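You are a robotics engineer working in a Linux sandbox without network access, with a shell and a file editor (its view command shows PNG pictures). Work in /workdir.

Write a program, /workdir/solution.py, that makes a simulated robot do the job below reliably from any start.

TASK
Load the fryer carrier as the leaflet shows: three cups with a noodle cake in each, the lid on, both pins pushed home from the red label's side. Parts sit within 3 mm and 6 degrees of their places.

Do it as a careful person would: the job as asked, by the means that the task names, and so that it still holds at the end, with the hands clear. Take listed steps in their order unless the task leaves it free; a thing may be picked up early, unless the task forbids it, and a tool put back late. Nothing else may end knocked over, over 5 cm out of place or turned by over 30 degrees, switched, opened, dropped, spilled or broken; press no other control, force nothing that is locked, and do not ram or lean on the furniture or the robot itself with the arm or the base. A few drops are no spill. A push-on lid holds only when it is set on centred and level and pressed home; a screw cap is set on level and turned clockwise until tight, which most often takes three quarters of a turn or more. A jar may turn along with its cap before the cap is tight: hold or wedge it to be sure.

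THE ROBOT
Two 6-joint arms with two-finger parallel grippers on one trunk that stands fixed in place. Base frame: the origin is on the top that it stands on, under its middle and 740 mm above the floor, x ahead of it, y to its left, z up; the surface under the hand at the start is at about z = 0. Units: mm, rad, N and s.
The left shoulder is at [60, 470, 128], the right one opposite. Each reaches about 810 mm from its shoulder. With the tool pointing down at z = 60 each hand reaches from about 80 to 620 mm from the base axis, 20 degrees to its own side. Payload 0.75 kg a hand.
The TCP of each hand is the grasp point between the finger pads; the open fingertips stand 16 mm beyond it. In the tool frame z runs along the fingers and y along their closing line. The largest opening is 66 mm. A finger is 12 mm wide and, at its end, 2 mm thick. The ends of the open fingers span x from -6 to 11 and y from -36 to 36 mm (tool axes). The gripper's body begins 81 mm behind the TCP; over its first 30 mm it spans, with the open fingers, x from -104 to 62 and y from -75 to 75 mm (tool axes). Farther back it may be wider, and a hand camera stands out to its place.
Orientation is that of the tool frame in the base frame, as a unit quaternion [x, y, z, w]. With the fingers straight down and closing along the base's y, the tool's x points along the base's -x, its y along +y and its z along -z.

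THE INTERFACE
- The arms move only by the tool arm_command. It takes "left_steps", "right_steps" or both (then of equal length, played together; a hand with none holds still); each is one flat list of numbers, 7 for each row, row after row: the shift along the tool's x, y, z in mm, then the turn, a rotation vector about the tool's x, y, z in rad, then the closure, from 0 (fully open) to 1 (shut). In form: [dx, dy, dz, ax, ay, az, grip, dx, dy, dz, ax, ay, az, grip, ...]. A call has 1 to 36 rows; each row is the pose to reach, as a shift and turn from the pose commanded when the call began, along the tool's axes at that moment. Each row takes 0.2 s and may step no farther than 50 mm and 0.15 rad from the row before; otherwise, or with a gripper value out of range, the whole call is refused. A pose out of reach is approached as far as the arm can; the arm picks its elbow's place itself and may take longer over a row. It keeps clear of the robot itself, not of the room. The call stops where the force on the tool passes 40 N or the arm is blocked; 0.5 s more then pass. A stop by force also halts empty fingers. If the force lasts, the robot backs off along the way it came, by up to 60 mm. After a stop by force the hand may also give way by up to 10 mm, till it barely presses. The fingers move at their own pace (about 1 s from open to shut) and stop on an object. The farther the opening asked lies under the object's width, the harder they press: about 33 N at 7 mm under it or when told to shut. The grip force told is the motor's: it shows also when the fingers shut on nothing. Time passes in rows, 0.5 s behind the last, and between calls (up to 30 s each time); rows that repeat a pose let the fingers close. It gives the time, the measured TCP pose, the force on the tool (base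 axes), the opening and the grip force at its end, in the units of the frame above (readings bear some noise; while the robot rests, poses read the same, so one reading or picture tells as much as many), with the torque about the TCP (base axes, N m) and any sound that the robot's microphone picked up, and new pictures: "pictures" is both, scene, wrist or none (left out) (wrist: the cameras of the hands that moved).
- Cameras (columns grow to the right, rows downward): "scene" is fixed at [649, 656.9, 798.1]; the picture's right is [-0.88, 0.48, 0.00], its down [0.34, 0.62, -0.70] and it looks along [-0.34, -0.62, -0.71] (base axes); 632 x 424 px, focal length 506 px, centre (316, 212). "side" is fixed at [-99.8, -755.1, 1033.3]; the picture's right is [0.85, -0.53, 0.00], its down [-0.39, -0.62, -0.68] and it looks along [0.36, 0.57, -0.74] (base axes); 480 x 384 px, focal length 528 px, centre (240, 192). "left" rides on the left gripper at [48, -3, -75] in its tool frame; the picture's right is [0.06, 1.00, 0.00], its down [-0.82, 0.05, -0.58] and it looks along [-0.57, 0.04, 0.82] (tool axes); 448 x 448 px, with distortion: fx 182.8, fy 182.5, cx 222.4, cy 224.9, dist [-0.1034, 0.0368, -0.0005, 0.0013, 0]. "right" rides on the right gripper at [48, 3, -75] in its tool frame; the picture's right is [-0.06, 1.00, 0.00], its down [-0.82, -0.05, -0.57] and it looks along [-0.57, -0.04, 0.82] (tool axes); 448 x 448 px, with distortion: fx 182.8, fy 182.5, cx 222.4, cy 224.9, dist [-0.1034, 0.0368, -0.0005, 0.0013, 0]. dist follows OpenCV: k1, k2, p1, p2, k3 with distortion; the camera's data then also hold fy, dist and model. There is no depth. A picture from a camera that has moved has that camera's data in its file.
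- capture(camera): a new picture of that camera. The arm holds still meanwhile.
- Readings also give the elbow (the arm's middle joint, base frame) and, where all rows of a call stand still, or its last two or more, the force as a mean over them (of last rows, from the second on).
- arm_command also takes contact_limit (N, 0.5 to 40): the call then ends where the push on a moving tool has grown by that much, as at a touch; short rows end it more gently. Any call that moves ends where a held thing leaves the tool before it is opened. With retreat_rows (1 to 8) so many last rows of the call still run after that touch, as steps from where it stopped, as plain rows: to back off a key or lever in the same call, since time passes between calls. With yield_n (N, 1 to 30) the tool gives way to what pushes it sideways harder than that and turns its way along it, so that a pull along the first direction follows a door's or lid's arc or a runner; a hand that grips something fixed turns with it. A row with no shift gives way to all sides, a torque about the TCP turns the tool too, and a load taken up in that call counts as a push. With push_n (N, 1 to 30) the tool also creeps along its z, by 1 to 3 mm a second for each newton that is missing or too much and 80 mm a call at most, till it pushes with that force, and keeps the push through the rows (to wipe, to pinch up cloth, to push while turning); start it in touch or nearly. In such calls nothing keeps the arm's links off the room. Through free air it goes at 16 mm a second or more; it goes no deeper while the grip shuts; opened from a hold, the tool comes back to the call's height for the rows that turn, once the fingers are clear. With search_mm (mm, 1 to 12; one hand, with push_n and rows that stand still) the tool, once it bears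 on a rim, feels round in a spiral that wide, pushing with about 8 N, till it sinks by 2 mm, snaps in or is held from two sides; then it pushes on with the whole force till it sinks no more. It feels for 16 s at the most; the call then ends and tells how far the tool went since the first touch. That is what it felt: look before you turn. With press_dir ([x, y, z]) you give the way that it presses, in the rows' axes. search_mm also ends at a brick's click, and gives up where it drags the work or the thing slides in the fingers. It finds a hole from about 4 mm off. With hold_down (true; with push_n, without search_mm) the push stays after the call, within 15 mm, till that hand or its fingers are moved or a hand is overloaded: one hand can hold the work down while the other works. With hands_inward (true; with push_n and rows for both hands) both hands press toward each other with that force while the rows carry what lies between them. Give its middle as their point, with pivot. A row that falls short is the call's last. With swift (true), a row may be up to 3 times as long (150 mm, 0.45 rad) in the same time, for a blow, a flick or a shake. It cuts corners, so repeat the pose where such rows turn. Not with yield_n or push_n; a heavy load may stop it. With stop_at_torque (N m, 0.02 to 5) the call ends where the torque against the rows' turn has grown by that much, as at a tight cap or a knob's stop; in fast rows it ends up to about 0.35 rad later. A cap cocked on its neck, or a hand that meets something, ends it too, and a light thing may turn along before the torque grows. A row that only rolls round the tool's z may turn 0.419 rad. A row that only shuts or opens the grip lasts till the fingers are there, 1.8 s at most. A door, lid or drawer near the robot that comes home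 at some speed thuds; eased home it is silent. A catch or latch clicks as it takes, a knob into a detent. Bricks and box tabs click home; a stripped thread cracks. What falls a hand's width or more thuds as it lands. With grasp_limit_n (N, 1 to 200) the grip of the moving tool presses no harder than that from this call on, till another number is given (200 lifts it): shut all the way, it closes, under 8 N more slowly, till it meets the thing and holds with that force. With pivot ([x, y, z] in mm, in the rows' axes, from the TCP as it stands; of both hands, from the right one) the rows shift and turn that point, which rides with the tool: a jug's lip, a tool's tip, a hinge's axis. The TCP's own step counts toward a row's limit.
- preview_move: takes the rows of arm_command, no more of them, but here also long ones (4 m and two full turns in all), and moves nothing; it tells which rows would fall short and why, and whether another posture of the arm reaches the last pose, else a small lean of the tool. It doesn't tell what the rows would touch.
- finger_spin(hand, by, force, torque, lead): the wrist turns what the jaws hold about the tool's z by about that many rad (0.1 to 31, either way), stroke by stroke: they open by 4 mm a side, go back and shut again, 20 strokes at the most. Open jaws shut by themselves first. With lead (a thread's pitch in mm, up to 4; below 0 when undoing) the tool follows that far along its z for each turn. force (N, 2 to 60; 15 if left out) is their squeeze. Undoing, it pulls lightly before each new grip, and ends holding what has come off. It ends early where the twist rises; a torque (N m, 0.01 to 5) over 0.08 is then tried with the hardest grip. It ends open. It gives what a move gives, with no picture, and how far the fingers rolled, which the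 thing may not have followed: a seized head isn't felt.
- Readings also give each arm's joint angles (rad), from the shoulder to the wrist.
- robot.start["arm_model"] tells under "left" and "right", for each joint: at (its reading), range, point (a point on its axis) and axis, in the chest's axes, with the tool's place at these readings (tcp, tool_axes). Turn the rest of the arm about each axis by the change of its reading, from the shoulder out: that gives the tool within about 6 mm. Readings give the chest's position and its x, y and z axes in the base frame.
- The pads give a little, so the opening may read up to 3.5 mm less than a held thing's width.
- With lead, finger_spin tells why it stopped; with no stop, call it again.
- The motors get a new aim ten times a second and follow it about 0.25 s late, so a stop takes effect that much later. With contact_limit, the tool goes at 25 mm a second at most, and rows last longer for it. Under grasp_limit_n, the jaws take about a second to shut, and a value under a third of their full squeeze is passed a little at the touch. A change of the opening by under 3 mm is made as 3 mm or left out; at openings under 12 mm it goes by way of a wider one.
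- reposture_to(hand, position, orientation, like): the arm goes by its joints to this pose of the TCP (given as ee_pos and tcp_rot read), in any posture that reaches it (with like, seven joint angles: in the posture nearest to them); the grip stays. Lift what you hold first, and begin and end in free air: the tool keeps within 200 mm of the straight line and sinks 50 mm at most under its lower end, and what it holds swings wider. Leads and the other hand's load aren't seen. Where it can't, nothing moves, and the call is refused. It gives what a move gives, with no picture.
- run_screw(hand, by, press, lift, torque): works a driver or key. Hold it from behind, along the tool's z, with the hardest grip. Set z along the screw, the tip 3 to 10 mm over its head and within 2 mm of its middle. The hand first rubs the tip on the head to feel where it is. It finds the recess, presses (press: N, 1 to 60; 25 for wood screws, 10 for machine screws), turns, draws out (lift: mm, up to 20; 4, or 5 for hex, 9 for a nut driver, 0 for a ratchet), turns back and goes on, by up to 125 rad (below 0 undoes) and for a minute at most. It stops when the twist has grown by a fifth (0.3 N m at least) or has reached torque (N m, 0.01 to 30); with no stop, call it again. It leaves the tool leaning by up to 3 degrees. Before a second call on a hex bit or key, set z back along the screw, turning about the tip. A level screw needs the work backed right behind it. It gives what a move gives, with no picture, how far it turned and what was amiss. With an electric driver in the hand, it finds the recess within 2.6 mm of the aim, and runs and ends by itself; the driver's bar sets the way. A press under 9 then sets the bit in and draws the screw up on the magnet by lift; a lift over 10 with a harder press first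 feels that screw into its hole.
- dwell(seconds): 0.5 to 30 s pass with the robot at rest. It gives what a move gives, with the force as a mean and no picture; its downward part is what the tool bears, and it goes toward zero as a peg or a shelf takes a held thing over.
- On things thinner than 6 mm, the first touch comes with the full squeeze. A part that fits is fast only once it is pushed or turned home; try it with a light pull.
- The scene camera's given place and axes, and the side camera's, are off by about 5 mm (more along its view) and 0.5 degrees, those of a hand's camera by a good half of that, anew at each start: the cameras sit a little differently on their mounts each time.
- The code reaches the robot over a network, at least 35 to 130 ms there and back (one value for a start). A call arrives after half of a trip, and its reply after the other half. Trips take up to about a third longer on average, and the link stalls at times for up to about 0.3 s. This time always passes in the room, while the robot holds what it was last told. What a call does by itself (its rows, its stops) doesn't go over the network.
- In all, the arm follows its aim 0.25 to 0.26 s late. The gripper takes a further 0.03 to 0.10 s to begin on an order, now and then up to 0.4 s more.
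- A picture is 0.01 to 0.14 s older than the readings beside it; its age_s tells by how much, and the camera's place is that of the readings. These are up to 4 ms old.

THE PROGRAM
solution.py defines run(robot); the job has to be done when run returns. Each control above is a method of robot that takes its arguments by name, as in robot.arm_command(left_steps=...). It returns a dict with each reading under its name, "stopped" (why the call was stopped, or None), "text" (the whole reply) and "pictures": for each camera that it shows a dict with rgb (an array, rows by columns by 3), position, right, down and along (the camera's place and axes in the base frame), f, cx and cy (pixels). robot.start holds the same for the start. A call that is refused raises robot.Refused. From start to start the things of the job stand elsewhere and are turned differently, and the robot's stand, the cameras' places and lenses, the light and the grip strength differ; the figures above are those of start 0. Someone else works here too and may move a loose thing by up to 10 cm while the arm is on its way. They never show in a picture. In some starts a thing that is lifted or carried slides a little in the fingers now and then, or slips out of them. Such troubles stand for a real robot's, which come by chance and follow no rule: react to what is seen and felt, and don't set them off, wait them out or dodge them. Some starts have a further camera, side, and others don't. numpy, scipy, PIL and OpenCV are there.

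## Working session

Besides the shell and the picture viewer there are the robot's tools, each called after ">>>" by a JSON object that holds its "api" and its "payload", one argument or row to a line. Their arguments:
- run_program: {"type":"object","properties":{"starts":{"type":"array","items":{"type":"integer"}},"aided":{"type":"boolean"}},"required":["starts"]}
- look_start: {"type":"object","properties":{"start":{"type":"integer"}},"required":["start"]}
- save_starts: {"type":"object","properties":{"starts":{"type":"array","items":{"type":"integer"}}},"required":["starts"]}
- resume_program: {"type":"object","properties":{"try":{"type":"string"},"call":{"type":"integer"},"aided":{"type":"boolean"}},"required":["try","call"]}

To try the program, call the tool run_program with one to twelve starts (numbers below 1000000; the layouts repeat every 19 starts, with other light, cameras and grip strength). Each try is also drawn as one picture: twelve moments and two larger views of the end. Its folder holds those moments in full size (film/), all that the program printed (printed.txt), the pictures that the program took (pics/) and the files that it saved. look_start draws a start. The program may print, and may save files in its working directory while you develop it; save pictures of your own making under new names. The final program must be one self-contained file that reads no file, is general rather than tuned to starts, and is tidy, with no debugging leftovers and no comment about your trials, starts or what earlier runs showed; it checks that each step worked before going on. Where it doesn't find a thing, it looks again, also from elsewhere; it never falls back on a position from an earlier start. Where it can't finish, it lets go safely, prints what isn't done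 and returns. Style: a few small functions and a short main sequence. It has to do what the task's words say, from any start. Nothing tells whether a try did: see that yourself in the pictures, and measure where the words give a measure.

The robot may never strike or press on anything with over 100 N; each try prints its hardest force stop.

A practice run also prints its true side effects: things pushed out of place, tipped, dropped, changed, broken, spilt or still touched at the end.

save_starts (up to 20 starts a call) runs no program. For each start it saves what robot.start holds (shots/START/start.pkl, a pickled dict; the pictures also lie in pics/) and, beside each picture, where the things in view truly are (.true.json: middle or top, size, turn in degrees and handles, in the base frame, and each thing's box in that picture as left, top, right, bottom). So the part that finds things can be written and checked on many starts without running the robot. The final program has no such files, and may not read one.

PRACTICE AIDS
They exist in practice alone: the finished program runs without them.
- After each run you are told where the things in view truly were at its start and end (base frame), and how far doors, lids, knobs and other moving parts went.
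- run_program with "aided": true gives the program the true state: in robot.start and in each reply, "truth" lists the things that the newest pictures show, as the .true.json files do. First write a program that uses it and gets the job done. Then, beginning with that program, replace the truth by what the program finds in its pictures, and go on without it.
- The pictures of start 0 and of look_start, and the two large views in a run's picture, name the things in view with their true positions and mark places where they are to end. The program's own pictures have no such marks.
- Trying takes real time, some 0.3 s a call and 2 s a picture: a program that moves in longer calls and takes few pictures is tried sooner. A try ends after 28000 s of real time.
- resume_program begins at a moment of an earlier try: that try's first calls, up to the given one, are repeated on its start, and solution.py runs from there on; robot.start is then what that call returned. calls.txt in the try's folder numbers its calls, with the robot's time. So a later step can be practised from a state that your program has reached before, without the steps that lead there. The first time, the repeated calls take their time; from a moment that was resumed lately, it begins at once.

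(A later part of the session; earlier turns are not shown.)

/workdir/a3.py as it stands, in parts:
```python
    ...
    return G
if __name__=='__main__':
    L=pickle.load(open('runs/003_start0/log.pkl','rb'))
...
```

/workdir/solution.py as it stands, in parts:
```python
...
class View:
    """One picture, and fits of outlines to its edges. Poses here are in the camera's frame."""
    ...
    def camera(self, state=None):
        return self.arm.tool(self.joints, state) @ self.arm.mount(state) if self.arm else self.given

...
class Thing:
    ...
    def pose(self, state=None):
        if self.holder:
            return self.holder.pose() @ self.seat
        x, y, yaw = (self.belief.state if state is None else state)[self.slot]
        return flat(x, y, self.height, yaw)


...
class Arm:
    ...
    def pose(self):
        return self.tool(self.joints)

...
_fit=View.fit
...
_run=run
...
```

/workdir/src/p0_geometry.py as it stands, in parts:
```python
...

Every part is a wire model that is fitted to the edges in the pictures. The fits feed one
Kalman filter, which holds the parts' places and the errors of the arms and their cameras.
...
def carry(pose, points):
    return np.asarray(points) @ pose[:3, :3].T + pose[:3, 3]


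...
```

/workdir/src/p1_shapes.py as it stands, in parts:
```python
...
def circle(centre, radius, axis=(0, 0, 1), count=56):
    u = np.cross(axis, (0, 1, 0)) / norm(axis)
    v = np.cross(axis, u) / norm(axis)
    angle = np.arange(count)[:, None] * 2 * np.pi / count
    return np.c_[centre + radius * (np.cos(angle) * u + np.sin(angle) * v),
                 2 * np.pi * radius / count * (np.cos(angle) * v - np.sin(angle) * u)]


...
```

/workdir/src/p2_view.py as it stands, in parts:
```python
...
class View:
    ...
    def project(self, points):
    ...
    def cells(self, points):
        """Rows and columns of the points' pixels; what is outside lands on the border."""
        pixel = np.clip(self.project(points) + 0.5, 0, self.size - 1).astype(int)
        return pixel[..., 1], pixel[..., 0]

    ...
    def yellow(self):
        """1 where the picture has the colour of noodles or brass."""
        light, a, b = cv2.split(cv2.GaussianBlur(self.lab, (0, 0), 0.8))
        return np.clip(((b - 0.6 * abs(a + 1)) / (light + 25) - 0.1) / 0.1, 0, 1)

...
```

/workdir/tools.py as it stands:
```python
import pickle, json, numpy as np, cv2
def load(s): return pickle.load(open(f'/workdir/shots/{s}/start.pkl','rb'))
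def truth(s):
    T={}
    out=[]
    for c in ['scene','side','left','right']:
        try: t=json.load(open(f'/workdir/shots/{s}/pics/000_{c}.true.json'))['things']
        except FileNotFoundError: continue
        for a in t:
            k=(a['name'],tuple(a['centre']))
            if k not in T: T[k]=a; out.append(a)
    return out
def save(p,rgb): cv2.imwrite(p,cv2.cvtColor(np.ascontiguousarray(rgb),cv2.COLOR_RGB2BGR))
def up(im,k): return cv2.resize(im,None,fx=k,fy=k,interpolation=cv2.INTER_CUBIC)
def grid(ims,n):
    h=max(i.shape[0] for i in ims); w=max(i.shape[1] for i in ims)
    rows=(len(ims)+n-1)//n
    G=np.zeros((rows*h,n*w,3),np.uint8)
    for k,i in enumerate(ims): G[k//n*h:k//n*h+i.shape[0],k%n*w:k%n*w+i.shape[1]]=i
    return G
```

```bash
cd /workdir && grep -v "None \['stops so far\|None \['taken'\]" runs/006_start0/printed.txt | cut -c1-260 | head -170
```

```text
  fit 1 [0] find_fingers find_fingers score 0.78 len 380 moved [-1.2 -0.8 -1.1] [-0.2 -0.1 -0.4] at [281.3  66.7 278. ]
  fit 2 [0] find_fingers find_fingers score 0.79 len 403 moved [-3.1 -3.1  1. ] [0.1 0.1 0.1] at [ 270.6 -228.6  304.8]
  fit 3 [3] observe carrier score 0.64 len 1462 moved [ 7.9 -0.2 -3.5] [-1.1 -2.8  1.1] at [297.4  49.8  -3.5]
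  fit 4 [5] observe carrier score 0.68 len 1792 moved [ 1.1  0.2 -0.3] [0.1 0.2 0. ] at [284.9  53.4  -0.3]
  fit 5 [7] observe carrier score 0.68 len 2406 moved [0.6 1.5 1.3] [ 0.3  0.1 -0.1] at [285.3  54.4   1.3]
  fit 6 [9] observe carrier score 0.66 len 1452 moved [ 0.6 -0.  -0.1] [ 0.1  0.3 -0.2] at [285.9  52.8  -0.1]
  fit 7 [11] observe carrier score 0.65 len 1605 moved [0.5 0.2 0. ] [-0.1 -0.3 -0.1] at [286.   52.9   0. ]
right [-0.5 -0.4 -0.1  2.6  0.6  0.7 -0.   0.1  0.  -0.  -0.1 -0.1  0.1  0.  -0. ] [3.2 1.7 2.4]
  fit 8 [14] observe carrier score 0.68 len 1414 moved [ -4.2 -10.2  -0.9] [-2.4  2.1  2.8] at [281.1  42.5  -0.9]
  fit 9 [16] observe carrier score 0.69 len 2285 moved [ 0.9 -0.8  0.6] [-0.   0.   0.1] at [286.7  52.    0.6]
  fit 10 [18] observe carrier score 0.71 len 1739 moved [-0.6  0.6 -0.5] [0.  0.5 0.1] at [286.   53.1  -0.5]
  fit 11 [20] observe carrier score 0.66 len 1330 moved [ 0.5  1.2 -0.6] [-0.2  0.2 -0.1] at [288.6  53.2  -0.6]
  fit 12 [22] observe carrier score 0.66 len 1468 moved [-0.5  0.1  0.2] [-0.3  0.  -0.2] at [289.6  51.8   0.2]
left [ 1.   0.5 -0.8 -3.   1.2 -2.6 -0.  -0.  -0.   0.  -0.  -0.  -0.  -0.1  0. ] [ 0.4  2.  -0.2]
  fit 13 [24] observe cup score 0.72 len 496 moved [-0.3  1.5  0.9] [-0.  -0.1 -0. ] at [293.7 277.5   0.9]
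  fit 14 [26] observe cup score 0.74 len 669 moved [0.6 0.2 1.3] [-0.1 -0.2  0. ] at [294.  277.7   1.3]
settled True
at grasp [-1.4  0.   0.2] [-0.2 -0.2 -0.2] True [-1.4  0.   0.2] [-0.2 -0.2 -0.2]
gap 55.5 9.8
gap 55.5 9.6
  fit 15 [33] measure cup score 0.71 len 688 moved [-0.8  0.8  0.9] [-0.1  0.1  0. ] at [292.4 277.8  79.3]
in hand [ 1.   0.1 -1.1] [ 0.2  0.  -0. ] 55.5
  fit 16 [36] observe carrier score 0.73 len 1238 moved [ 0.2 -0.6 -0.1] [-0.1 -0.1  0. ] at [289.9  51.3  -0.1]
  fit 17 [36] measure cup score 0.71 len 687 moved [ 0.3  0.1 -0.1] [-0.  -0.4  0. ] at [291.  -18.9 131.2]
in hand [-0.   0.3  0.1] [-0.3 -0.1  0. ] 55.5
  fit 18 [38] observe carrier score 0.70 len 1092 moved [1.4 0.1 0.5] [-0.1  0.3 -0.3] at [291.1  52.    0.5]
  fit 19 [38] measure cup score 0.72 len 686 moved [ 0.1 -0.1 -0.1] [ 0.2 -0.4  0. ] at [291.1 -15.8  36.1]
in hand [-0.1  0.1  0.2] [-0.4  0.1  0. ] 55.5
settled True [-0.   0.5 19.6] [ 0.1 -0.  -0.2]
placed [-0.1  0.1 -0. ] [-0.3 -0.1  0.3] [2.5, -5.0, 9.6]
  fit 20 [44] observe carrier score 0.70 len 1625 moved [-0.7  0.7 -0.2] [0.2 0.2 0.1] at [288.7  52.4  -0.2]
  fit 21 [44] measure cup score 0.61 len 479 moved [-1.  -0.1 -1.1] [ 1.   1.9 -0. ] at [288.3 -16.1   6.5]
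seated [-1.  -0.1 -1.1] [ 1.   1.9 -0. ]
[('carrier', [364.0, 50.0, 43.0], 0), ('eel cup', [291.0, -19.0, 31.0], 0), ('leaflet', [610.0, -162.0, 133.0], 0)]
  fit 22 [47] observe cup score 0.72 len 494 moved [-0.6  1.2  0.2] [ 0. -0.  0.] at [253.4 416.2   0.2]
  fit 23 [49] observe cup score 0.75 len 652 moved [-0.2 -0.2 -0. ] [-0.  -0.2  0. ] at [253. 416.  -0.]
settled True
at grasp [-0.4  0.9  0.7] [0.3 0.2 0.5] True [-0.4  0.9  0.7] [0.3 0.2 0.5]
gap 54.7 9.6
gap 54.7 9.7
  fit 24 [55] measure cup score 0.69 len 690 moved [-0.4 -0.1  0.8] [-0.1  0.5 -0. ] at [253.2 416.   80.2]
in hand [ 0.2 -0.2 -0.9] [ 0.2  0.5 -0. ] 54.7
  fit 25 [58] observe carrier score 0.71 len 1080 moved [ 0.6 -0.3 -0.5] [-0.  -0.1  0.1] at [289.8  51.6  -0.5]
  fit 26 [58] measure cup score 0.69 len 689 moved [0.2 0.2 0.3] [-0.1 -0.5  0. ] at [290.3  50.7 125.2]
in hand [ 0.1  0.2 -0.3] [-0.4 -0.2  0. ] 54.7
  fit 27 [60] observe carrier score 0.72 len 1063 moved [ 0.1  0.5 -0.1] [ 0.2 -0.6  0.3] at [289.3  52.5  -0.1]
  fit 28 [60] measure cup score 0.73 len 688 moved [ 0.3 -0.  -0.2] [ 0.1 -0.2  0. ] at [290.3  50.2  39.3]
in hand [-0.1  0.2  0.2] [-0.2  0.   0. ] 54.7
settled True [ 0.6 -0.4 22.2] [-0.3 -0.  -0. ]
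placed [0.8 0.1 1.7] [-0.3 -0.3 -0.1] [1.5, -1.4, 6.2]
  fit 29 [66] observe carrier score 0.72 len 1245 moved [-0.2  0.  -0.5] [ 0.1  0.3 -0.2] at [288.9  52.   -0.5]
  fit 30 [66] measure cup score 0.59 len 469 moved [ 0.2 -0.1 -0.3] [0.  0.4 0. ] at [289.3  51.7   7.3]
seated [ 0.2 -0.1 -0.3] [0.  0.4 0. ]
[('carrier', [364.0, 50.0, 43.0], 0), ('eel cup', [291.0, -19.0, 31.0], 0), ('eel cup', [290.0, 50.0, 31.0], 0), ('leaflet', [610.0, -162.0, 133.0], 0)]
  fit 31 [69] observe cup score 0.69 len 487 moved [-1.2  1.7 -0.4] [0.1 0.1 0. ] at [192.8  27.7  -0.4]
  fit 32 [71] observe cup score 0.69 len 664 moved [ 0.7 -0.1 -0.2] [-0.   0.1  0. ] at [193.6  27.5  -0.2]
settled True
at grasp [ 0.   0.2 -1.5] [-0.1  0.2 -0.1] True [ 0.   0.2 -1.5] [-0.1  0.2 -0.1]
gap 55.5 9.2
gap 55.5 9.1
  fit 33 [77] measure cup score 0.72 len 691 moved [0.1 0.3 0.3] [-0.2 -0.1  0. ] at [193.6  29.2  73.5]
in hand [ 0.2  0.2 -0.4] [-0.1 -0.3  0. ] 55.5
  fit 34 [80] observe carrier score 0.71 len 739 moved [-0.  -0.2 -0.3] [-0.  -0.1  0.1] at [289.2  51.5  -0.3]
  fit 35 [80] measure cup score 0.71 len 695 moved [-0.   0.1  0.2] [ 0.1 -0.1  0. ] at [290.  119.  123.9]
in hand [ 0.1 -0.  -0.2] [-0.1  0.1  0. ] 55.5
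  fit 36 [82] observe carrier score 0.71 len 1185 moved [ 0.2  0.1 -0.3] [-0.  0. -0.] at [289.4  51.7  -0.3]
  fit 37 [82] measure cup score 0.70 len 698 moved [ 0.2 -0.1 -0.2] [ 0.1 -0.2  0. ] at [288.4 118.9  43. ]
in hand [-0.1  0.1  0.2] [-0.2  0.   0. ] 55.5
settled True [-0.6  0.1 20.5] [ 0.  0. -0.]
placed [0.9 0.3 1.9] [-0.3 -0.1  0.1] [0.6, -1.0, 9.3]
  fit 38 [88] observe carrier score 0.74 len 1235 moved [ 0.1 -0.5 -0.2] [-0.1 -0.  -0. ] at [289.4  51.2  -0.2]
  fit 39 [88] measure cup score 0.57 len 470 moved [0.7 0.5 0.1] [ 0.7 -0.4 -0. ] at [290.  119.8   7.7]
seated [0.7 0.5 0.1] [ 0.7 -0.4 -0. ]
[('carrier', [364.0, 50.0, 43.0], 0), ('eel cup', [291.0, -19.0, 31.0], 0), ('eel cup', [290.0, 50.0, 31.0], 0), ('eel cup', [290.0, 118.0, 31.0], 0), ('leaflet', [610.0, -162.0, 133.0], 0)]
  fit 40 [92] observe cake score 0.63 len 146 moved [-2.6  1.4  4.9] [-0.1  0.1  0.1] at [ 244.4 -191.6    8.9]
  fit 41 [94] observe cake score 0.71 len 208 moved [-0.7 -1.1  4. ] [ 0.1 -0.   0. ] at [ 243.7 -192.7    8. ]
settled True
at grasp [-0.7 -0.5 -1.6] [ 0.1 -0.1  0. ] True [-0.7 -0.5 -1.6] [ 0.1 -0.1  0. ]
gap 39.1 0.8
gap 39.5 3.7
  fit 42 [100] measure cake score 0.44 len 194 moved [ 2.7  0.9 -3. ] [ 0. -1. -0.] at [ 245.3 -192.2   79.1]
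in hand [-2.  -1.8  3.2] [ 0.8 -0.5 -0.1] 39.5
  fit 43 [103] observe carrier score 0.74 len 600 moved [ 0.   0.6 -0.6] [ 0.1 -0.2  0. ] at [288.9  51.4  -0.6]
  fit 44 [103] measure cake score 0.44 len 199 moved [-0.4  2.7 -3.4] [0.1 0.2 0. ] at [289.7 -13.5 132.9]
in hand [-2.   1.4  3.6] [-0.2 -0.   0. ] 39.5
  fit 45 [105] observe carrier score 0.72 len 917 moved [ 0.4 -0.5 -1.6] [0.  0.  0.1] at [289.2  50.4  -1.6]
  fit 46 [105] measure cake score 0.52 len 198 moved [ 0.3  2.  -2.7] [-0.7 -0.6 -0. ] at [289.1 -14.2  71.2]
in hand [-1.7  0.5  2.9] [ 0.8  0.4 -0.1] 39.5
settled True [-0.3  0.6 49.4] [-0.  0.  0.]
placed [ 0.4 -0.5 26.6] [ 0.4 -0.2 -0.1] [0.2, 0.4, 7.4]
  fit 47 [111] observe carrier score 0.67 len 1010 moved [ 0.5  0.3 -0.2] [ 0.1 -0.1  0.1] at [289.4  51.   -0.2]
  fit 48 [111] measure cake score 0.00 len 0 moved [0. 0. 0.] [0. 0. 0.] at [289.3 -17.2   9.6]
seated [0. 0. 0.] [-0.  0.  0.]
[('carrier', [364.0, 50.0, 43.0], 0), ('eel cup', [291.0, -18.0, 88.0], 0), ('le cake', [289.0, -18.0, 87.0], 0), ('eel cup', [290.0, 50.0, 31.0], 0), ('eel cup', [290.0, 118.0, 31.0], 0), ('leaflet', [610.0, -162.0, 133.0], 0)]
  fit 49 [115] observe cake score 0.61 len 176 moved [-3. -0.  2.] [-0.  -0.1  0. ] at [ 299. -275.    6.]
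  fit 50 [117] observe cake score 0.35 len 231 moved [-0.1 -0.7  0.5] [-0.1 -0.1  0. ] at [ 298.9 -275.6    4.5]
settled True
   [121] stopped in row 3 (right hand): the force on the tool passed its limit at 46 N (the readings are from after the stop); the commanded pose is now the measured one ['stops so far: 1, the hardest at 46 N', 'stopped in row 3 (right hand): the force on the 
   [122] stopped in row 4 (right hand): the force on the tool passed its limit at 42 N (the readings are from after the stop); the commanded pose is now the measured one ['stops so far: 2, the hardest at 46 N', 'stopped in row 4 (right hand): the force on the 
   [123] stopped in row 4 (right hand): the force on the tool passed its limit at 45 N (the readings are from after the stop); the commanded pose is now the measured one ['stops so far: 3, the hardest at 46 N', 'stopped in row 4 (right hand): the force on the 
   [124] stopped in row 4 (right hand): the force on the tool passed its limit at 40 N (the readings are from after the stop); the commanded pose is now the measured one ['stops so far: 4, the hardest at 46 N', 'stopped in row 4 (right hand): the force on the 
at grasp [ 2.7  2.3 37.8] [ 1.3 -1.6 -0.1] False [12.4 10.8 38.8] [ 4.2 -5.1  0.3]
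gap 0.0 25.9
gap 0.0 26.2
  fit 51 [128] measure cake score 0.21 len 320 moved [-3.9  0.  -1.3] [-1.8 -2.5  0.1] at [ 294.1 -275.1   77.7]
in hand [ 3.3  2.5 -0.2] [ 2.6 -0.8 -1.4] 0.0
  fit 52 [130] observe carrier score 0.67 len 1016 moved [ 0.5 -0.1  1.1] [-0.1 -0.1 -0.1] at [289.5  50.4   1.1]
  fit 53 [130] measure cake score 0.01 len 313 moved [ 0.3 -0.   0. ] [ 0.   0.2 -0. ] at [290.4  50.9  93.1]
in hand [-0.1 -0.3  0. ] [-0.2  0.1  0.1] 0.0
  fit 54 [132] observe carrier score 0.66 len 1084 moved [-1.   0.4 -0.9] [ 0.   0.1 -0. ] at [287.8  50.8  -0.9]
  fit 55 [132] measure cake score 0.00 len 314 moved [-0.7  0.  -0. ] [-0.  -0.4 -0. ] at [288.8  53.2  75.4]
in hand [ 0.2  0.6 -0.1] [ 0.3 -0.1 -0.2] 0.0
settled True [ 0.2 -0.2 48.3] [-0.1  0.2 -0.1]
placed [ 0.4 -0.6 31.8] [ 0.9 -0.   0.2] [0.4, 2.0, 4.4]
  fit 56 [143] observe carrier score 0.68 len 1222 moved [-0.2 -0.9  0.4] [-0.2 -0.   0.1] at [288.9  49.6   0.4]
  fit 57 [143] measure cake score 0.00 len 0 moved [0. 0. 0.] [-0. -0.  0.] at [288.9  49.7   9.6]
seated [ 0. -0. -0.] [-0. -0. -0.]
[('carrier', [364.0, 50.0, 43.0], 0), ('eel cup', [310.0, -252.0, 45.0], 0), ('le cake', [309.0, -250.0, 44.0], 0), ('eel cup', [290.0, 50.0, 31.0], 0), ('eel cup', [290.0, 118.0, 31.0], 0), ('leaflet', [610.0, -162.0, 133.0], 0)]
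  fit 58 [146] observe cake score 0.63 len 180 moved [-3.8  0.2  0.9] [ 0.1 -0.1 -0. ] at [ 372.2 -207.8    4.9]
  fit 59 [148] observe cake score 0.57 len 226 moved [0.5 0.4 1. ] [ 0.1 -0.1 -0. ] at [ 372.8 -207.4    5. ]
settled True
at grasp [-0.2 -0.  -0.2] [ 0.1  0.1 -0.2] True [-0.2 -0.  -0.2] [ 0.1  0.1 -0.2]
gap 40.3 3.1
gap 40.3 3.0
  fit 60 [155] measure cake score 0.46 len 228 moved [1.9 0.  0.4] [ 0.4  0.5 -0. ] at [ 373.2 -207.2   80.9]
in hand [-1.5 -1.2  0.1] [-0.6  0.2  0.2] 40.3
  fit 61 [158] observe carrier score 0.70 len 878 moved [-0.1  1.6 -0.8] [ 0.1  0.1 -0.3] at [288.9  51.5  -0.8]
  fit 62 [158] measure cake score 0.49 len 226 moved [ 1.9  1.2 -0.2] [-0.4  0.4 -0. ] at [294.3 124.7 140.5]
in hand [-1.5 -1.3  0.9] [-0.2  0.5  0.1] 40.3
  fit 63 [160] observe carrier score 0.61 len 757 moved [0.8 0.4 0.6] [-0.2  0.   0.4] at [289.9  50.9   0.6]
  fit 64 [160] measure cake score 0.46 len 223 moved [ 0.9  1.6 -0.2] [-0.5 -1.1  0. ] at [291.2 117.7  53.1]
in hand [-1.6 -0.3  0.8] [ 1.1  0.1 -0.4] 40.3
settled False [ 0.1 -1.2 53.2] [-0.1  0.   0.2]
placed [ 0.6  2.5 28.3] [ 0.5 -0.2  0. ] [2.4, 5.1, 4.5]
  fit 65 [175] observe carrier score 0.66 len 1056 moved [0.6 0.5 0.7] [ 0.3  0.1 -0.2] at [290.1  51.5   0.7]
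  fit 66 [175] measure cake score 0.00 len 0 moved [0. 0. 0.] [ 0. -0.  0.] at [290.4 119.2   9.6]
seated [ 0. -0.  0.] [-0.  0. -0.]
[('carrier', [364.0, 50.0, 43.0], 0), ('eel cup', [310.0, -252.0, 45.0], 0), ('le cake', [309.0, -250.0, 44.0], 0), ('eel cup', [290.0, 50.0, 31.0], 0), ('eel cup', [384.0, 140.0, 28.0], 89), ('le cake', [385.0, 141.0, 27.0], 88), ('leaflet', [610.0, -162.0, 1
  fit 67 [179] observe lid score 0.64 len 1178 moved [-1.6 -0.1  0.3] [-0.   0.  -0.2] at [539.4 279.9   0.3]
  fit 68 [181] observe lid score 0.69 len 1367 moved [-0.1 -0.4  0.2] [-0.1 -0.1 -0.1] at [539.3 279.5   0.2]
settled True
at grasp [-0.1  2.1 -5.9] [ 0.3  0.3 -0.1] False [ 0.4 -0.3 -0.5] [ 0.4  0.  -0. ]
gap 15.6 32.8
gap 15.6 33.1
  fit 69 [190] measure lid score 0.71 len 978 moved [-0.2 -0.   0.1] [-0.2 -0.2  0. ] at [539.6 279.7  76.2]
in hand [ 0.2 -0.1 -0.1] [ 0.2 -0.3 -0. ] 15.6
  fit 70 [193] observe carrier score 0.76 len 342 moved [-1.  -1.   1.8] [-0.1 -0.   0.3] at [289.1  50.3   1.8]
  fit 71 [193] measure lid score 0.71 len 977 moved [-0.   0.1  0.4] [0.1 0.3 0.1] at [362.3  48.4 148.2]
in hand [ 0.1 -0.  -0.4] [ 0.3  0.1 -0.1] 15.6
  fit 72 [195] observe carrier score 0.70 len 542 moved [1.2 1.4 0.1] [ 0.  -0.  -0.4] at [290.6  52.5   0.1]
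  fit 73 [195] measure lid score 0.73 len 982 moved [ 0.  -0.8 -0.5] [ 0.1 -0.2 -0.1] at [287.5  49.9  89.9]
in hand [-0.8  0.   0.5] [-0.2  0.1  0.1] 15.6
settled True [ 0.4  0.4 30.5] [-0.3 -0.1 -0.1]
placed [-0.2 -0.8  5.3] [-0.6 -0.3  0. ] [1.0, -1.6, 3.5]
  fit 74 [202] observe carrier score 0.72 len 912 moved [-1.4 -0.  -0.4] [-0.  -0.2  0.1] at [288.7  51.1  -0.4]
  fit 75 [202] measure lid score 0.63 len 1298 moved [ 1.3 -1.9  1.9] [ 2.  -1.6 -0.1] at [290.   49.2  55.5]
seated [ 1.3 -1.9  1.9] [ 2.  -1.5 -0.1]
[('carrier', [364.0, 50.0, 43.0], 0), ('eel cup', [310.0, -252.0, 45.0], 0), ('le cake', [309.0, -250.0, 44.0], 0), ('eel cup', [290.0, 50.0, 31.0], 0), ('eel cup', [393.0, 216.0, 27.0], 90), ('le cake', [405.0, 214.0, 25.0], 90), ('ier lid', [291.0, 50.0, 70.
  fit 76 [205] observe pin score 0.74 len 160 moved [-0.7  2.  -0.1] [ 0.  -0.  -1.1] at [172.  241.5   8.9]
  fit 77 [207] observe pin score 0.75 len 262 moved [ 0.  -0.4  0.4] [-0.  -0.   0.9] at [172.1 241.1   9.4]
settled True
at grasp [ 0.3 -0.7 -0.1] [-0.   0.1  0.1] True [ 0.3 -0.7 -0.1] [-0.   0.1  0.1]
gap 17.5 33.3
gap 17.5 32.9
  fit 78 [215] measure pin score 0.75 len 249 moved [0.  0.1 0.4] [ 0.2 -0.6 -0.4] at [172.6 240.4  87.5]
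in hand [-0.1  0.  -0.4] [ 0.1 -0.7  0.4] 17.5
```

View /workdir/runs/006_start0/film.png

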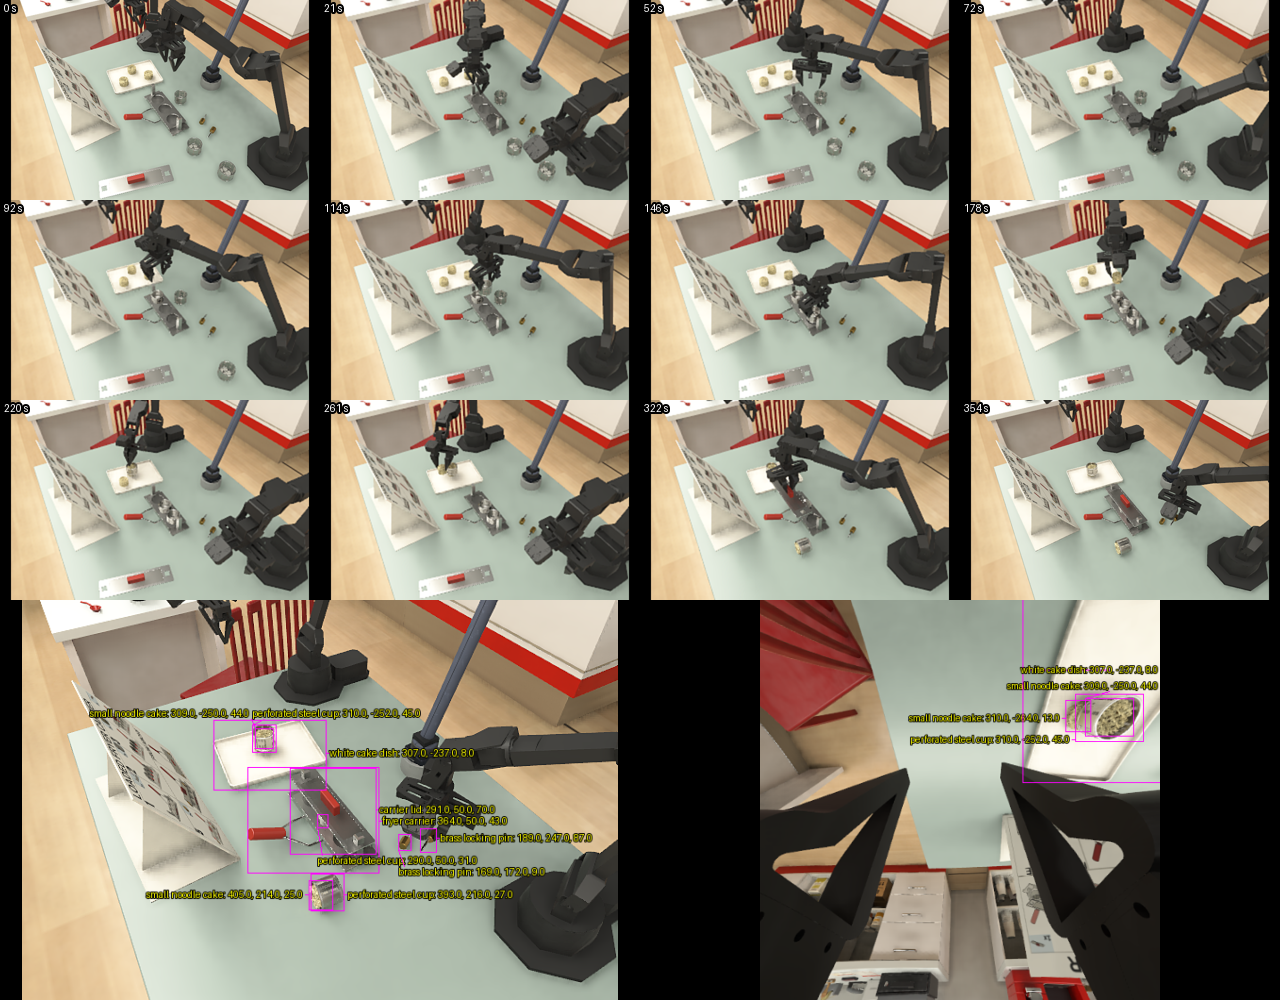

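```bash
cd /workdir && cat > rv.py <<'E'
import sys,pickle,numpy as np,cv2
from tools import *
def rec(run): return pickle.load(open(f'/workdir/runs/{run}/rec.pkl','rb'))
if __name__=='__main__':
    R=rec(sys.argv[1]); ims=[]
    for k in sys.argv[2:]:
        n,a,r=R[int(k)]
        for c,p in r['pictures'].items():
            im=p['rgb'].copy()
            if c in('left','right'): im=up(im[90:340,80:370],1.6)
            cv2.putText(im,f'{k} {c}',(4,16),0,.5,(255,255,0),1); ims.append(im)
    save('v/r.png',grid(ims,3))
E
python3 rv.py 006_start0 94 100 105 108 111 160 && python3 -c "
from rv import *
R=rec('006_start0')
for k in range(103,113):
    n,a,r=R[k]; print(k,n,r.get('right_ee_pos'),r.get('right_finger_gap'),r.get('right_finger_force'),r.get('right_force'),[(t['name'][-4:],t['centre']) for t in r.get('truth',[]) if 'c' in t['name'][-4:]] if n=='capture' else '')
print(R[105][2]['truth'][1])
"
```

```text
103 capture None None None None [(' cup', [291.0, -19.0, 31.0]), ('cake', [292.0, -16.0, 153.0]), (' cup', [290.0, 50.0, 31.0]), ('cake', [302.0, -275.0, 22.0]), (' cup', [290.0, 118.0, 31.0]), ('cake', [376.0, -208.0, 22.0])]
104 arm_command [290.6, -12.0, 105.4] 39.5 4.0 [1.1, 3.1, 4.5] 
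105 capture None None None None [(' cup', [291.0, -19.0, 31.0]), ('cake', [290.0, -15.0, 91.0]), (' cup', [290.0, 50.0, 31.0]), ('cake', [302.0, -275.0, 22.0]), (' cup', [290.0, 118.0, 31.0]), ('cake', [376.0, -208.0, 22.0])]
106 arm_command [290.4, -12.4, 90.6] 39.5 3.8 [0.7, 1.3, 4.4] 
107 arm_command [290.7, -13.9, 67.0] 41.8 4.2 [0.2, 0.4, 7.4] 
108 capture None None None None [(' cup', [291.0, -17.0, 31.0]), ('cake', [290.0, -19.0, 59.0]), (' cup', [290.0, 50.0, 31.0]), ('cake', [302.0, -275.0, 22.0]), (' cup', [290.0, 118.0, 31.0]), ('cake', [376.0, -208.0, 22.0])]
109 arm_command [290.6, -13.8, 66.6] 45.2 0.1 [-2.8, -6.8, 7.7] 
110 arm_command [291.9, -13.5, 123.6] 45.2 0.0 [0.2, 0.1, -8.1] 
111 capture None None None None [(' cup', [291.0, -18.0, 88.0]), ('cake', [289.0, -18.0, 87.0]), (' cup', [290.0, 50.0, 31.0]), ('cake', [302.0, -275.0, 22.0]), (' cup', [290.0, 118.0, 31.0]), ('cake', [376.0, -208.0, 22.0])]
112 arm_command [292.5, -12.9, 164.2] 45.2 0.0 [-0.6, -0.8, -8.5] 
{'name': 'perforated steel cup', 'centre': [291.0, -19.0, 31.0], 'size': [56.0, 56.0, 46.0], 'yaw': -144.0, 'tilt': 0, 'foot_top_z': [8.0, 54.0]}
```

View /workdir/v/r.png

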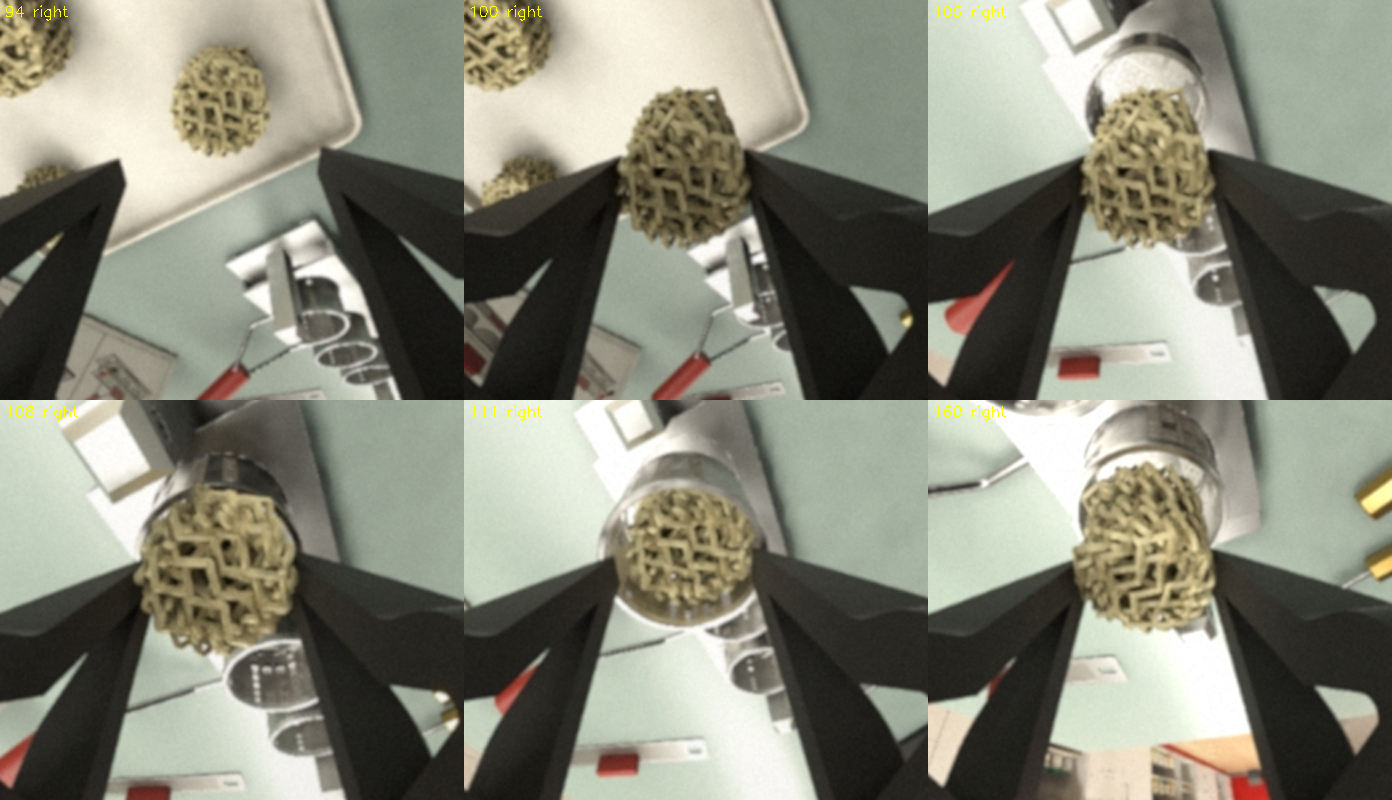

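```bash
cd /workdir && cp solution.py sol_006.py && cat > replay.py <<'E'
import pickle,sys,io,contextlib,importlib.util,os,numpy as np
class Replay:
    Refused=RuntimeError
    def __init__(s,R): s.R=R; s.k=0; s.start=R[0][2]
    def __getattr__(s,n):
        def call(**k):
            s.k+=1; assert s.R[s.k][0]==n,(s.k,n,s.R[s.k][0]); return s.R[s.k][2]
        return call
def module(path):
    sp=importlib.util.spec_from_file_location('sol',path); m=importlib.util.module_from_spec(sp); sp.loader.exec_module(m); return m
E
cat > b1.py <<'E'
from replay import *
from rv import rec
m=module('sol_006.py'); R=rec('006_start0')
cams={}
old=m.View.fit
def f(self,*a):
    r=m._fit(self,*a); cams[rb.k]=(self.camera(),self.arm.pose() if self.arm else None,self.masked.copy()); return r
m.View.fit=f
rb=Replay(R)
with contextlib.redirect_stdout(io.StringIO()):
    try: m._run(rb)
    except Exception as e: err=e
print(rb.k,len(cams)); pickle.dump(cams,open('cams6.pkl','wb'))
for k in (92,94,100,115,146,148,155,202,207,215): print(k,[(t['name'][-4:],t['centre'],t['size'],t.get('foot_top_z'),t['tilt']) for t in R[k][2]['truth'] if t['name'][-4:] in('cake',' pin',' lid')])
E
python3 b1.py
```

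```text
216 56
92 [('cake', [247.0, -193.0, 22.0], [46.0, 46.0, 36.0], [4.0, 40.0], 0), ('cake', [302.0, -275.0, 22.0], [46.0, 46.0, 36.0], [4.0, 40.0], 0), ('cake', [376.0, -208.0, 22.0], [46.0, 46.0, 36.0], [4.0, 40.0], 0), (' lid', [541.0, 280.0, 16.0], [258.0, 64.0, 31.0], [0.0, 31.0], 0), (' pin', [188.0, 247.0, 9.0], [18.0, 58.0, 18.0], [0.0, 19.0], 0), (' pin', [169.0, 172.0, 9.0], [18.0, 58.0, 18.0], [0.0, 19.0], 0)]
94 [('cake', [247.0, -193.0, 22.0], [46.0, 46.0, 36.0], [4.0, 40.0], 0), ('cake', [302.0, -275.0, 22.0], [46.0, 46.0, 36.0], [4.0, 40.0], 0), ('cake', [376.0, -208.0, 22.0], [46.0, 46.0, 36.0], [4.0, 40.0], 0), (' lid', [541.0, 280.0, 16.0], [258.0, 64.0, 31.0], [0.0, 31.0], 0), (' pin', [188.0, 247.0, 9.0], [18.0, 58.0, 18.0], [0.0, 19.0], 0), (' pin', [169.0, 172.0, 9.0], [18.0, 58.0, 18.0], [0.0, 19.0], 0)]
100 [('cake', [245.0, -192.0, 100.0], [46.0, 46.0, 36.0], [82.0, 119.0], 0), ('cake', [302.0, -275.0, 22.0], [46.0, 46.0, 36.0], [4.0, 40.0], 0), ('cake', [376.0, -208.0, 22.0], [46.0, 46.0, 36.0], [4.0, 40.0], 0), (' lid', [541.0, 280.0, 16.0], [258.0, 64.0, 31.0], [0.0, 31.0], 0), (' pin', [188.0, 247.0, 9.0], [18.0, 58.0, 18.0], [0.0, 19.0], 0), (' pin', [169.0, 172.0, 9.0], [18.0, 58.0, 18.0], [0.0, 19.0], 0)]
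115 [('cake', [311.0, -269.0, 134.0], [46.0, 46.0, 36.0], [107.0, 160.0], 16), ('cake', [302.0, -275.0, 22.0], [46.0, 46.0, 36.0], [4.0, 40.0], 0), ('cake', [376.0, -208.0, 22.0], [46.0, 46.0, 36.0], [4.0, 40.0], 0), (' lid', [541.0, 280.0, 16.0], [258.0, 64.0, 31.0], [0.0, 31.0], 0), (' pin', [188.0, 247.0, 9.0], [18.0, 58.0, 18.0], [0.0, 19.0], 0), (' pin', [169.0, 172.0, 9.0], [18.0, 58.0, 18.0], [0.0, 19.0], 0)]
146 [('cake', [309.0, -250.0, 44.0], [46.0, 46.0, 36.0], [26.0, 62.0], 0), ('cake', [310.0, -264.0, 13.0], [46.0, 46.0, 36.0], [-5.0, 31.0], 0), ('cake', [376.0, -208.0, 22.0], [46.0, 46.0, 36.0], [4.0, 40.0], 0), (' lid', [541.0, 280.0, 16.0], [258.0, 64.0, 31.0], [0.0, 31.0], 0), (' pin', [188.0, 247.0, 9.0], [18.0, 58.0, 18.0], [0.0, 19.0], 0), (' pin', [169.0, 172.0, 9.0], [18.0, 58.0, 18.0], [0.0, 19.0], 0)]
148 [('cake', [309.0, -250.0, 44.0], [46.0, 46.0, 36.0], [26.0, 62.0], 0), ('cake', [310.0, -264.0, 13.0], [46.0, 46.0, 36.0], [-5.0, 31.0], 0), ('cake', [376.0, -208.0, 22.0], [46.0, 46.0, 36.0], [4.0, 40.0], 0), (' lid', [541.0, 280.0, 16.0], [258.0, 64.0, 31.0], [0.0, 31.0], 0), (' pin', [188.0, 247.0, 9.0], [18.0, 58.0, 18.0], [0.0, 19.0], 0), (' pin', [169.0, 172.0, 9.0], [18.0, 58.0, 18.0], [0.0, 19.0], 0)]
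155 [('cake', [309.0, -250.0, 44.0], [46.0, 46.0, 36.0], [26.0, 62.0], 0), ('cake', [310.0, -264.0, 13.0], [46.0, 46.0, 36.0], [-5.0, 31.0], 0), ('cake', [375.0, -207.0, 99.0], [46.0, 46.0, 36.0], [81.0, 117.0], 0), (' lid', [541.0, 280.0, 16.0], [258.0, 64.0, 31.0], [0.0, 31.0], 0), (' pin', [188.0, 247.0, 9.0], [18.0, 58.0, 18.0], [0.0, 19.0], 0), (' pin', [169.0, 172.0, 9.0], [18.0, 58.0, 18.0], [0.0, 19.0], 0)]
202 [('cake', [309.0, -250.0, 44.0], [46.0, 46.0, 36.0], [26.0, 62.0], 0), ('cake', [310.0, -264.0, 13.0], [46.0, 46.0, 36.0], [-5.0, 31.0], 0), ('cake', [405.0, 214.0, 25.0], [46.0, 46.0, 36.0], [-6.0, 57.0], 90), (' lid', [291.0, 50.0, 70.0], [258.0, 64.0, 31.0], [54.0, 85.0], 0), (' pin', [188.0, 247.0, 9.0], [18.0, 58.0, 18.0], [0.0, 19.0], 0), (' pin', [169.0, 172.0, 9.0], [18.0, 58.0, 18.0], [0.0, 19.0], 0)]
207 [('cake', [309.0, -250.0, 44.0], [46.0, 46.0, 36.0], [26.0, 62.0], 0), ('cake', [310.0, -264.0, 13.0], [46.0, 46.0, 36.0], [-5.0, 31.0], 0), ('cake', [405.0, 214.0, 25.0], [46.0, 46.0, 36.0], [-6.0, 57.0], 90), (' lid', [291.0, 50.0, 70.0], [258.0, 64.0, 31.0], [54.0, 85.0], 0), (' pin', [188.0, 247.0, 9.0], [18.0, 58.0, 18.0], [0.0, 19.0], 0), (' pin', [169.0, 172.0, 9.0], [18.0, 58.0, 18.0], [0.0, 19.0], 0)]
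215 [('cake', [309.0, -250.0, 44.0], [46.0, 46.0, 36.0], [26.0, 62.0], 0), ('cake', [310.0, -264.0, 13.0], [46.0, 46.0, 36.0], [-5.0, 31.0], 0), ('cake', [405.0, 214.0, 25.0], [46.0, 46.0, 36.0], [-6.0, 57.0], 90), (' lid', [291.0, 50.0, 70.0], [258.0, 64.0, 31.0], [54.0, 85.0], 0), (' pin', [189.0, 247.0, 87.0], [18.0, 58.0, 18.0], [78.0, 96.0], 0), (' pin', [169.0, 172.0, 9.0], [18.0, 58.0, 18.0], [0.0, 19.0], 0)]
```

```bash
cd /workdir && cat > b2.py <<'E'
from replay import *
from rv import *
m=module('sol_006.py'); R=rec('006_start0'); cams=pickle.load(open('cams6.pkl','rb'))
ims=[]
for k in (92,94,100,146,148,155):
    p=R[k][2]['pictures']['right']; v=m.View(p); cam,tool,mask=cams[k]
    y=v.yellow(); a=up(p['rgb'],3); b=up(cv2.merge([(y*255).astype(np.uint8)]*3),3); cs=[]
    for t in R[k][2]['truth']:
        if 'cake' in t['name'][-4:]:
            c=np.array(t['centre'])+(-0.5,1.3,0)
            pts=np.vstack([m.circle(c+(0,0,z),23)[:,:3] for z in(-18,18)])
            u=v.project(m.carry(m.inv(cam),pts))*3+1
            h=cv2.convexHull(u.astype(np.int32))
            for im in(a,b): cv2.polylines(im,[h],True,(255,0,255),1)
            cs.append(u.mean(0))
    c=min(cs,key=lambda c:np.linalg.norm(c-(670,520))).astype(int)
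    s=np.s_[c[1]-150:c[1]+150,c[0]-115:c[0]+115]
    ims.append(np.vstack([a[s],b[s]]))
save('v/r.png',grid(ims,6))
E
python3 b2.py
```

```text
(no output)
```

View /workdir/v/r.png

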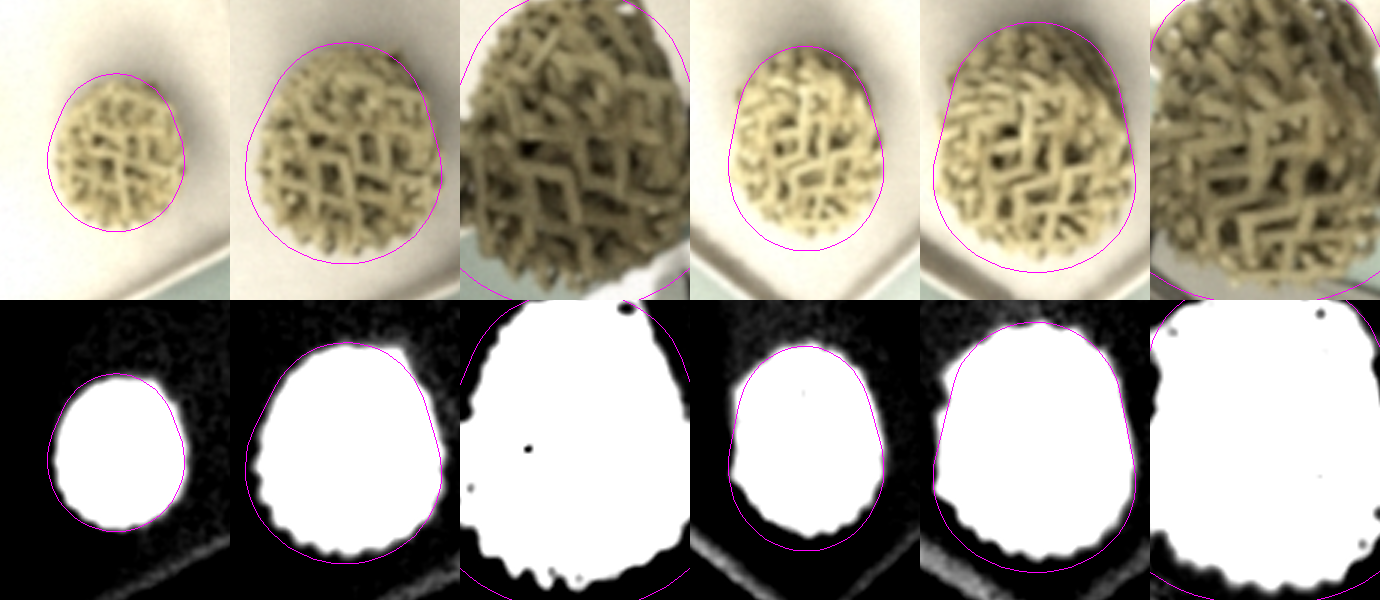

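```bash
cd /workdir && cat > b3.py <<'E'
from replay import *
from rv import *
from scipy.optimize import minimize
m=module('sol_006.py'); R=rec('006_start0'); cams=pickle.load(open('cams6.pkl','rb'))
D=[]
for k in (92,94,100,146,148,155):
    p=R[k][2]['pictures']['right']; v=m.View(p); cam,tool,mask=cams[k]
    y=(v.yellow()>.5).astype(np.uint8); y=cv2.morphologyEx(y,cv2.MORPH_CLOSE,np.ones((5,5),np.uint8)); n,lab=cv2.connectedComponents(y)
    for t in R[k][2]['truth']:
        if 'cake' in t['name'][-4:] and (t['centre'][2]==22 or t['centre'][2]>90):
            c=np.array(t['centre'])+(-0.5,1.3,-18); r,cc=v.cells(m.carry(m.inv(cam),[c+(0,0,18)]))
            if lab[r[0],cc[0]]==0: continue
            ct=max(cv2.findContours((lab==lab[r[0],cc[0]]).astype(np.uint8),cv2.RETR_EXTERNAL,cv2.CHAIN_APPROX_NONE)[0],key=len)[:,0]
            ct=ct[~mask[ct[:,1],ct[:,0]]]
            if len(ct)>50: D.append((k,v,cam,c,ct.astype(float)))
def res(P,d,sh=(0,0)):
    k,v,cam,c,ct=d; c=c+(*sh,0)
    pts=np.vstack([m.circle(c+(0,0,z),r)[:,:3] for r,z in(P[:2],P[2:4])])
    X=m.carry(m.inv(cam),pts); h=cv2.convexHull(v.project(X).astype(np.float32))
    return np.array([cv2.pointPolygonTest(h,tuple(q),True)-.5 for q in ct[::3]])*np.linalg.norm(X,axis=1).mean()/183
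cost=lambda P:sum(np.mean(np.minimum(res(P,d)**2,9)) for d in D)
P=minimize(cost,[22,1,20.5,33],method='Nelder-Mead').x; print(P,cost(P)/len(D))
for d in D:
    s=minimize(lambda s:np.mean(np.minimum(res(P,d,s)**2,9)),[.5,.5],method='Nelder-Mead'); print(d[0],d[3],len(d[4]),s.x.round(1),round(s.fun**.5,2),res(P,d,s.x).mean().round(2))
E
python3 b3.py
```

```text
[24.1  5.3 23.2 30.6] 2.65320462432959
92 [ 246.5 -191.7    4. ] 138 [-1.   1.9] 0.56 -0.16
92 [ 301.5 -273.7    4. ] 166 [ 0.6 -0.2] 1.22 0.02
92 [ 375.5 -206.7    4. ] 66 [1.3 0.1] 0.96 -0.09
94 [ 246.5 -191.7    4. ] 198 [-1.1  1.1] 0.76 0.06
94 [ 301.5 -273.7    4. ] 282 [ 0.5 -0.6] 1.39 -0.44
100 [ 244.5 -190.7   82. ] 194 [ 1.6 -2.3] 1.84 1.61
100 [ 301.5 -273.7    4. ] 223 [-1.1 -0.9] 1.21 0.29
146 [ 375.5 -206.7    4. ] 168 [-1.7 -0.8] 1.27 0.76
148 [ 375.5 -206.7    4. ] 218 [-0.7 -0.7] 0.89 -0.04
155 [ 374.5 -205.7   81. ] 226 [ 0.4 -1. ] 1.61 0.38
```

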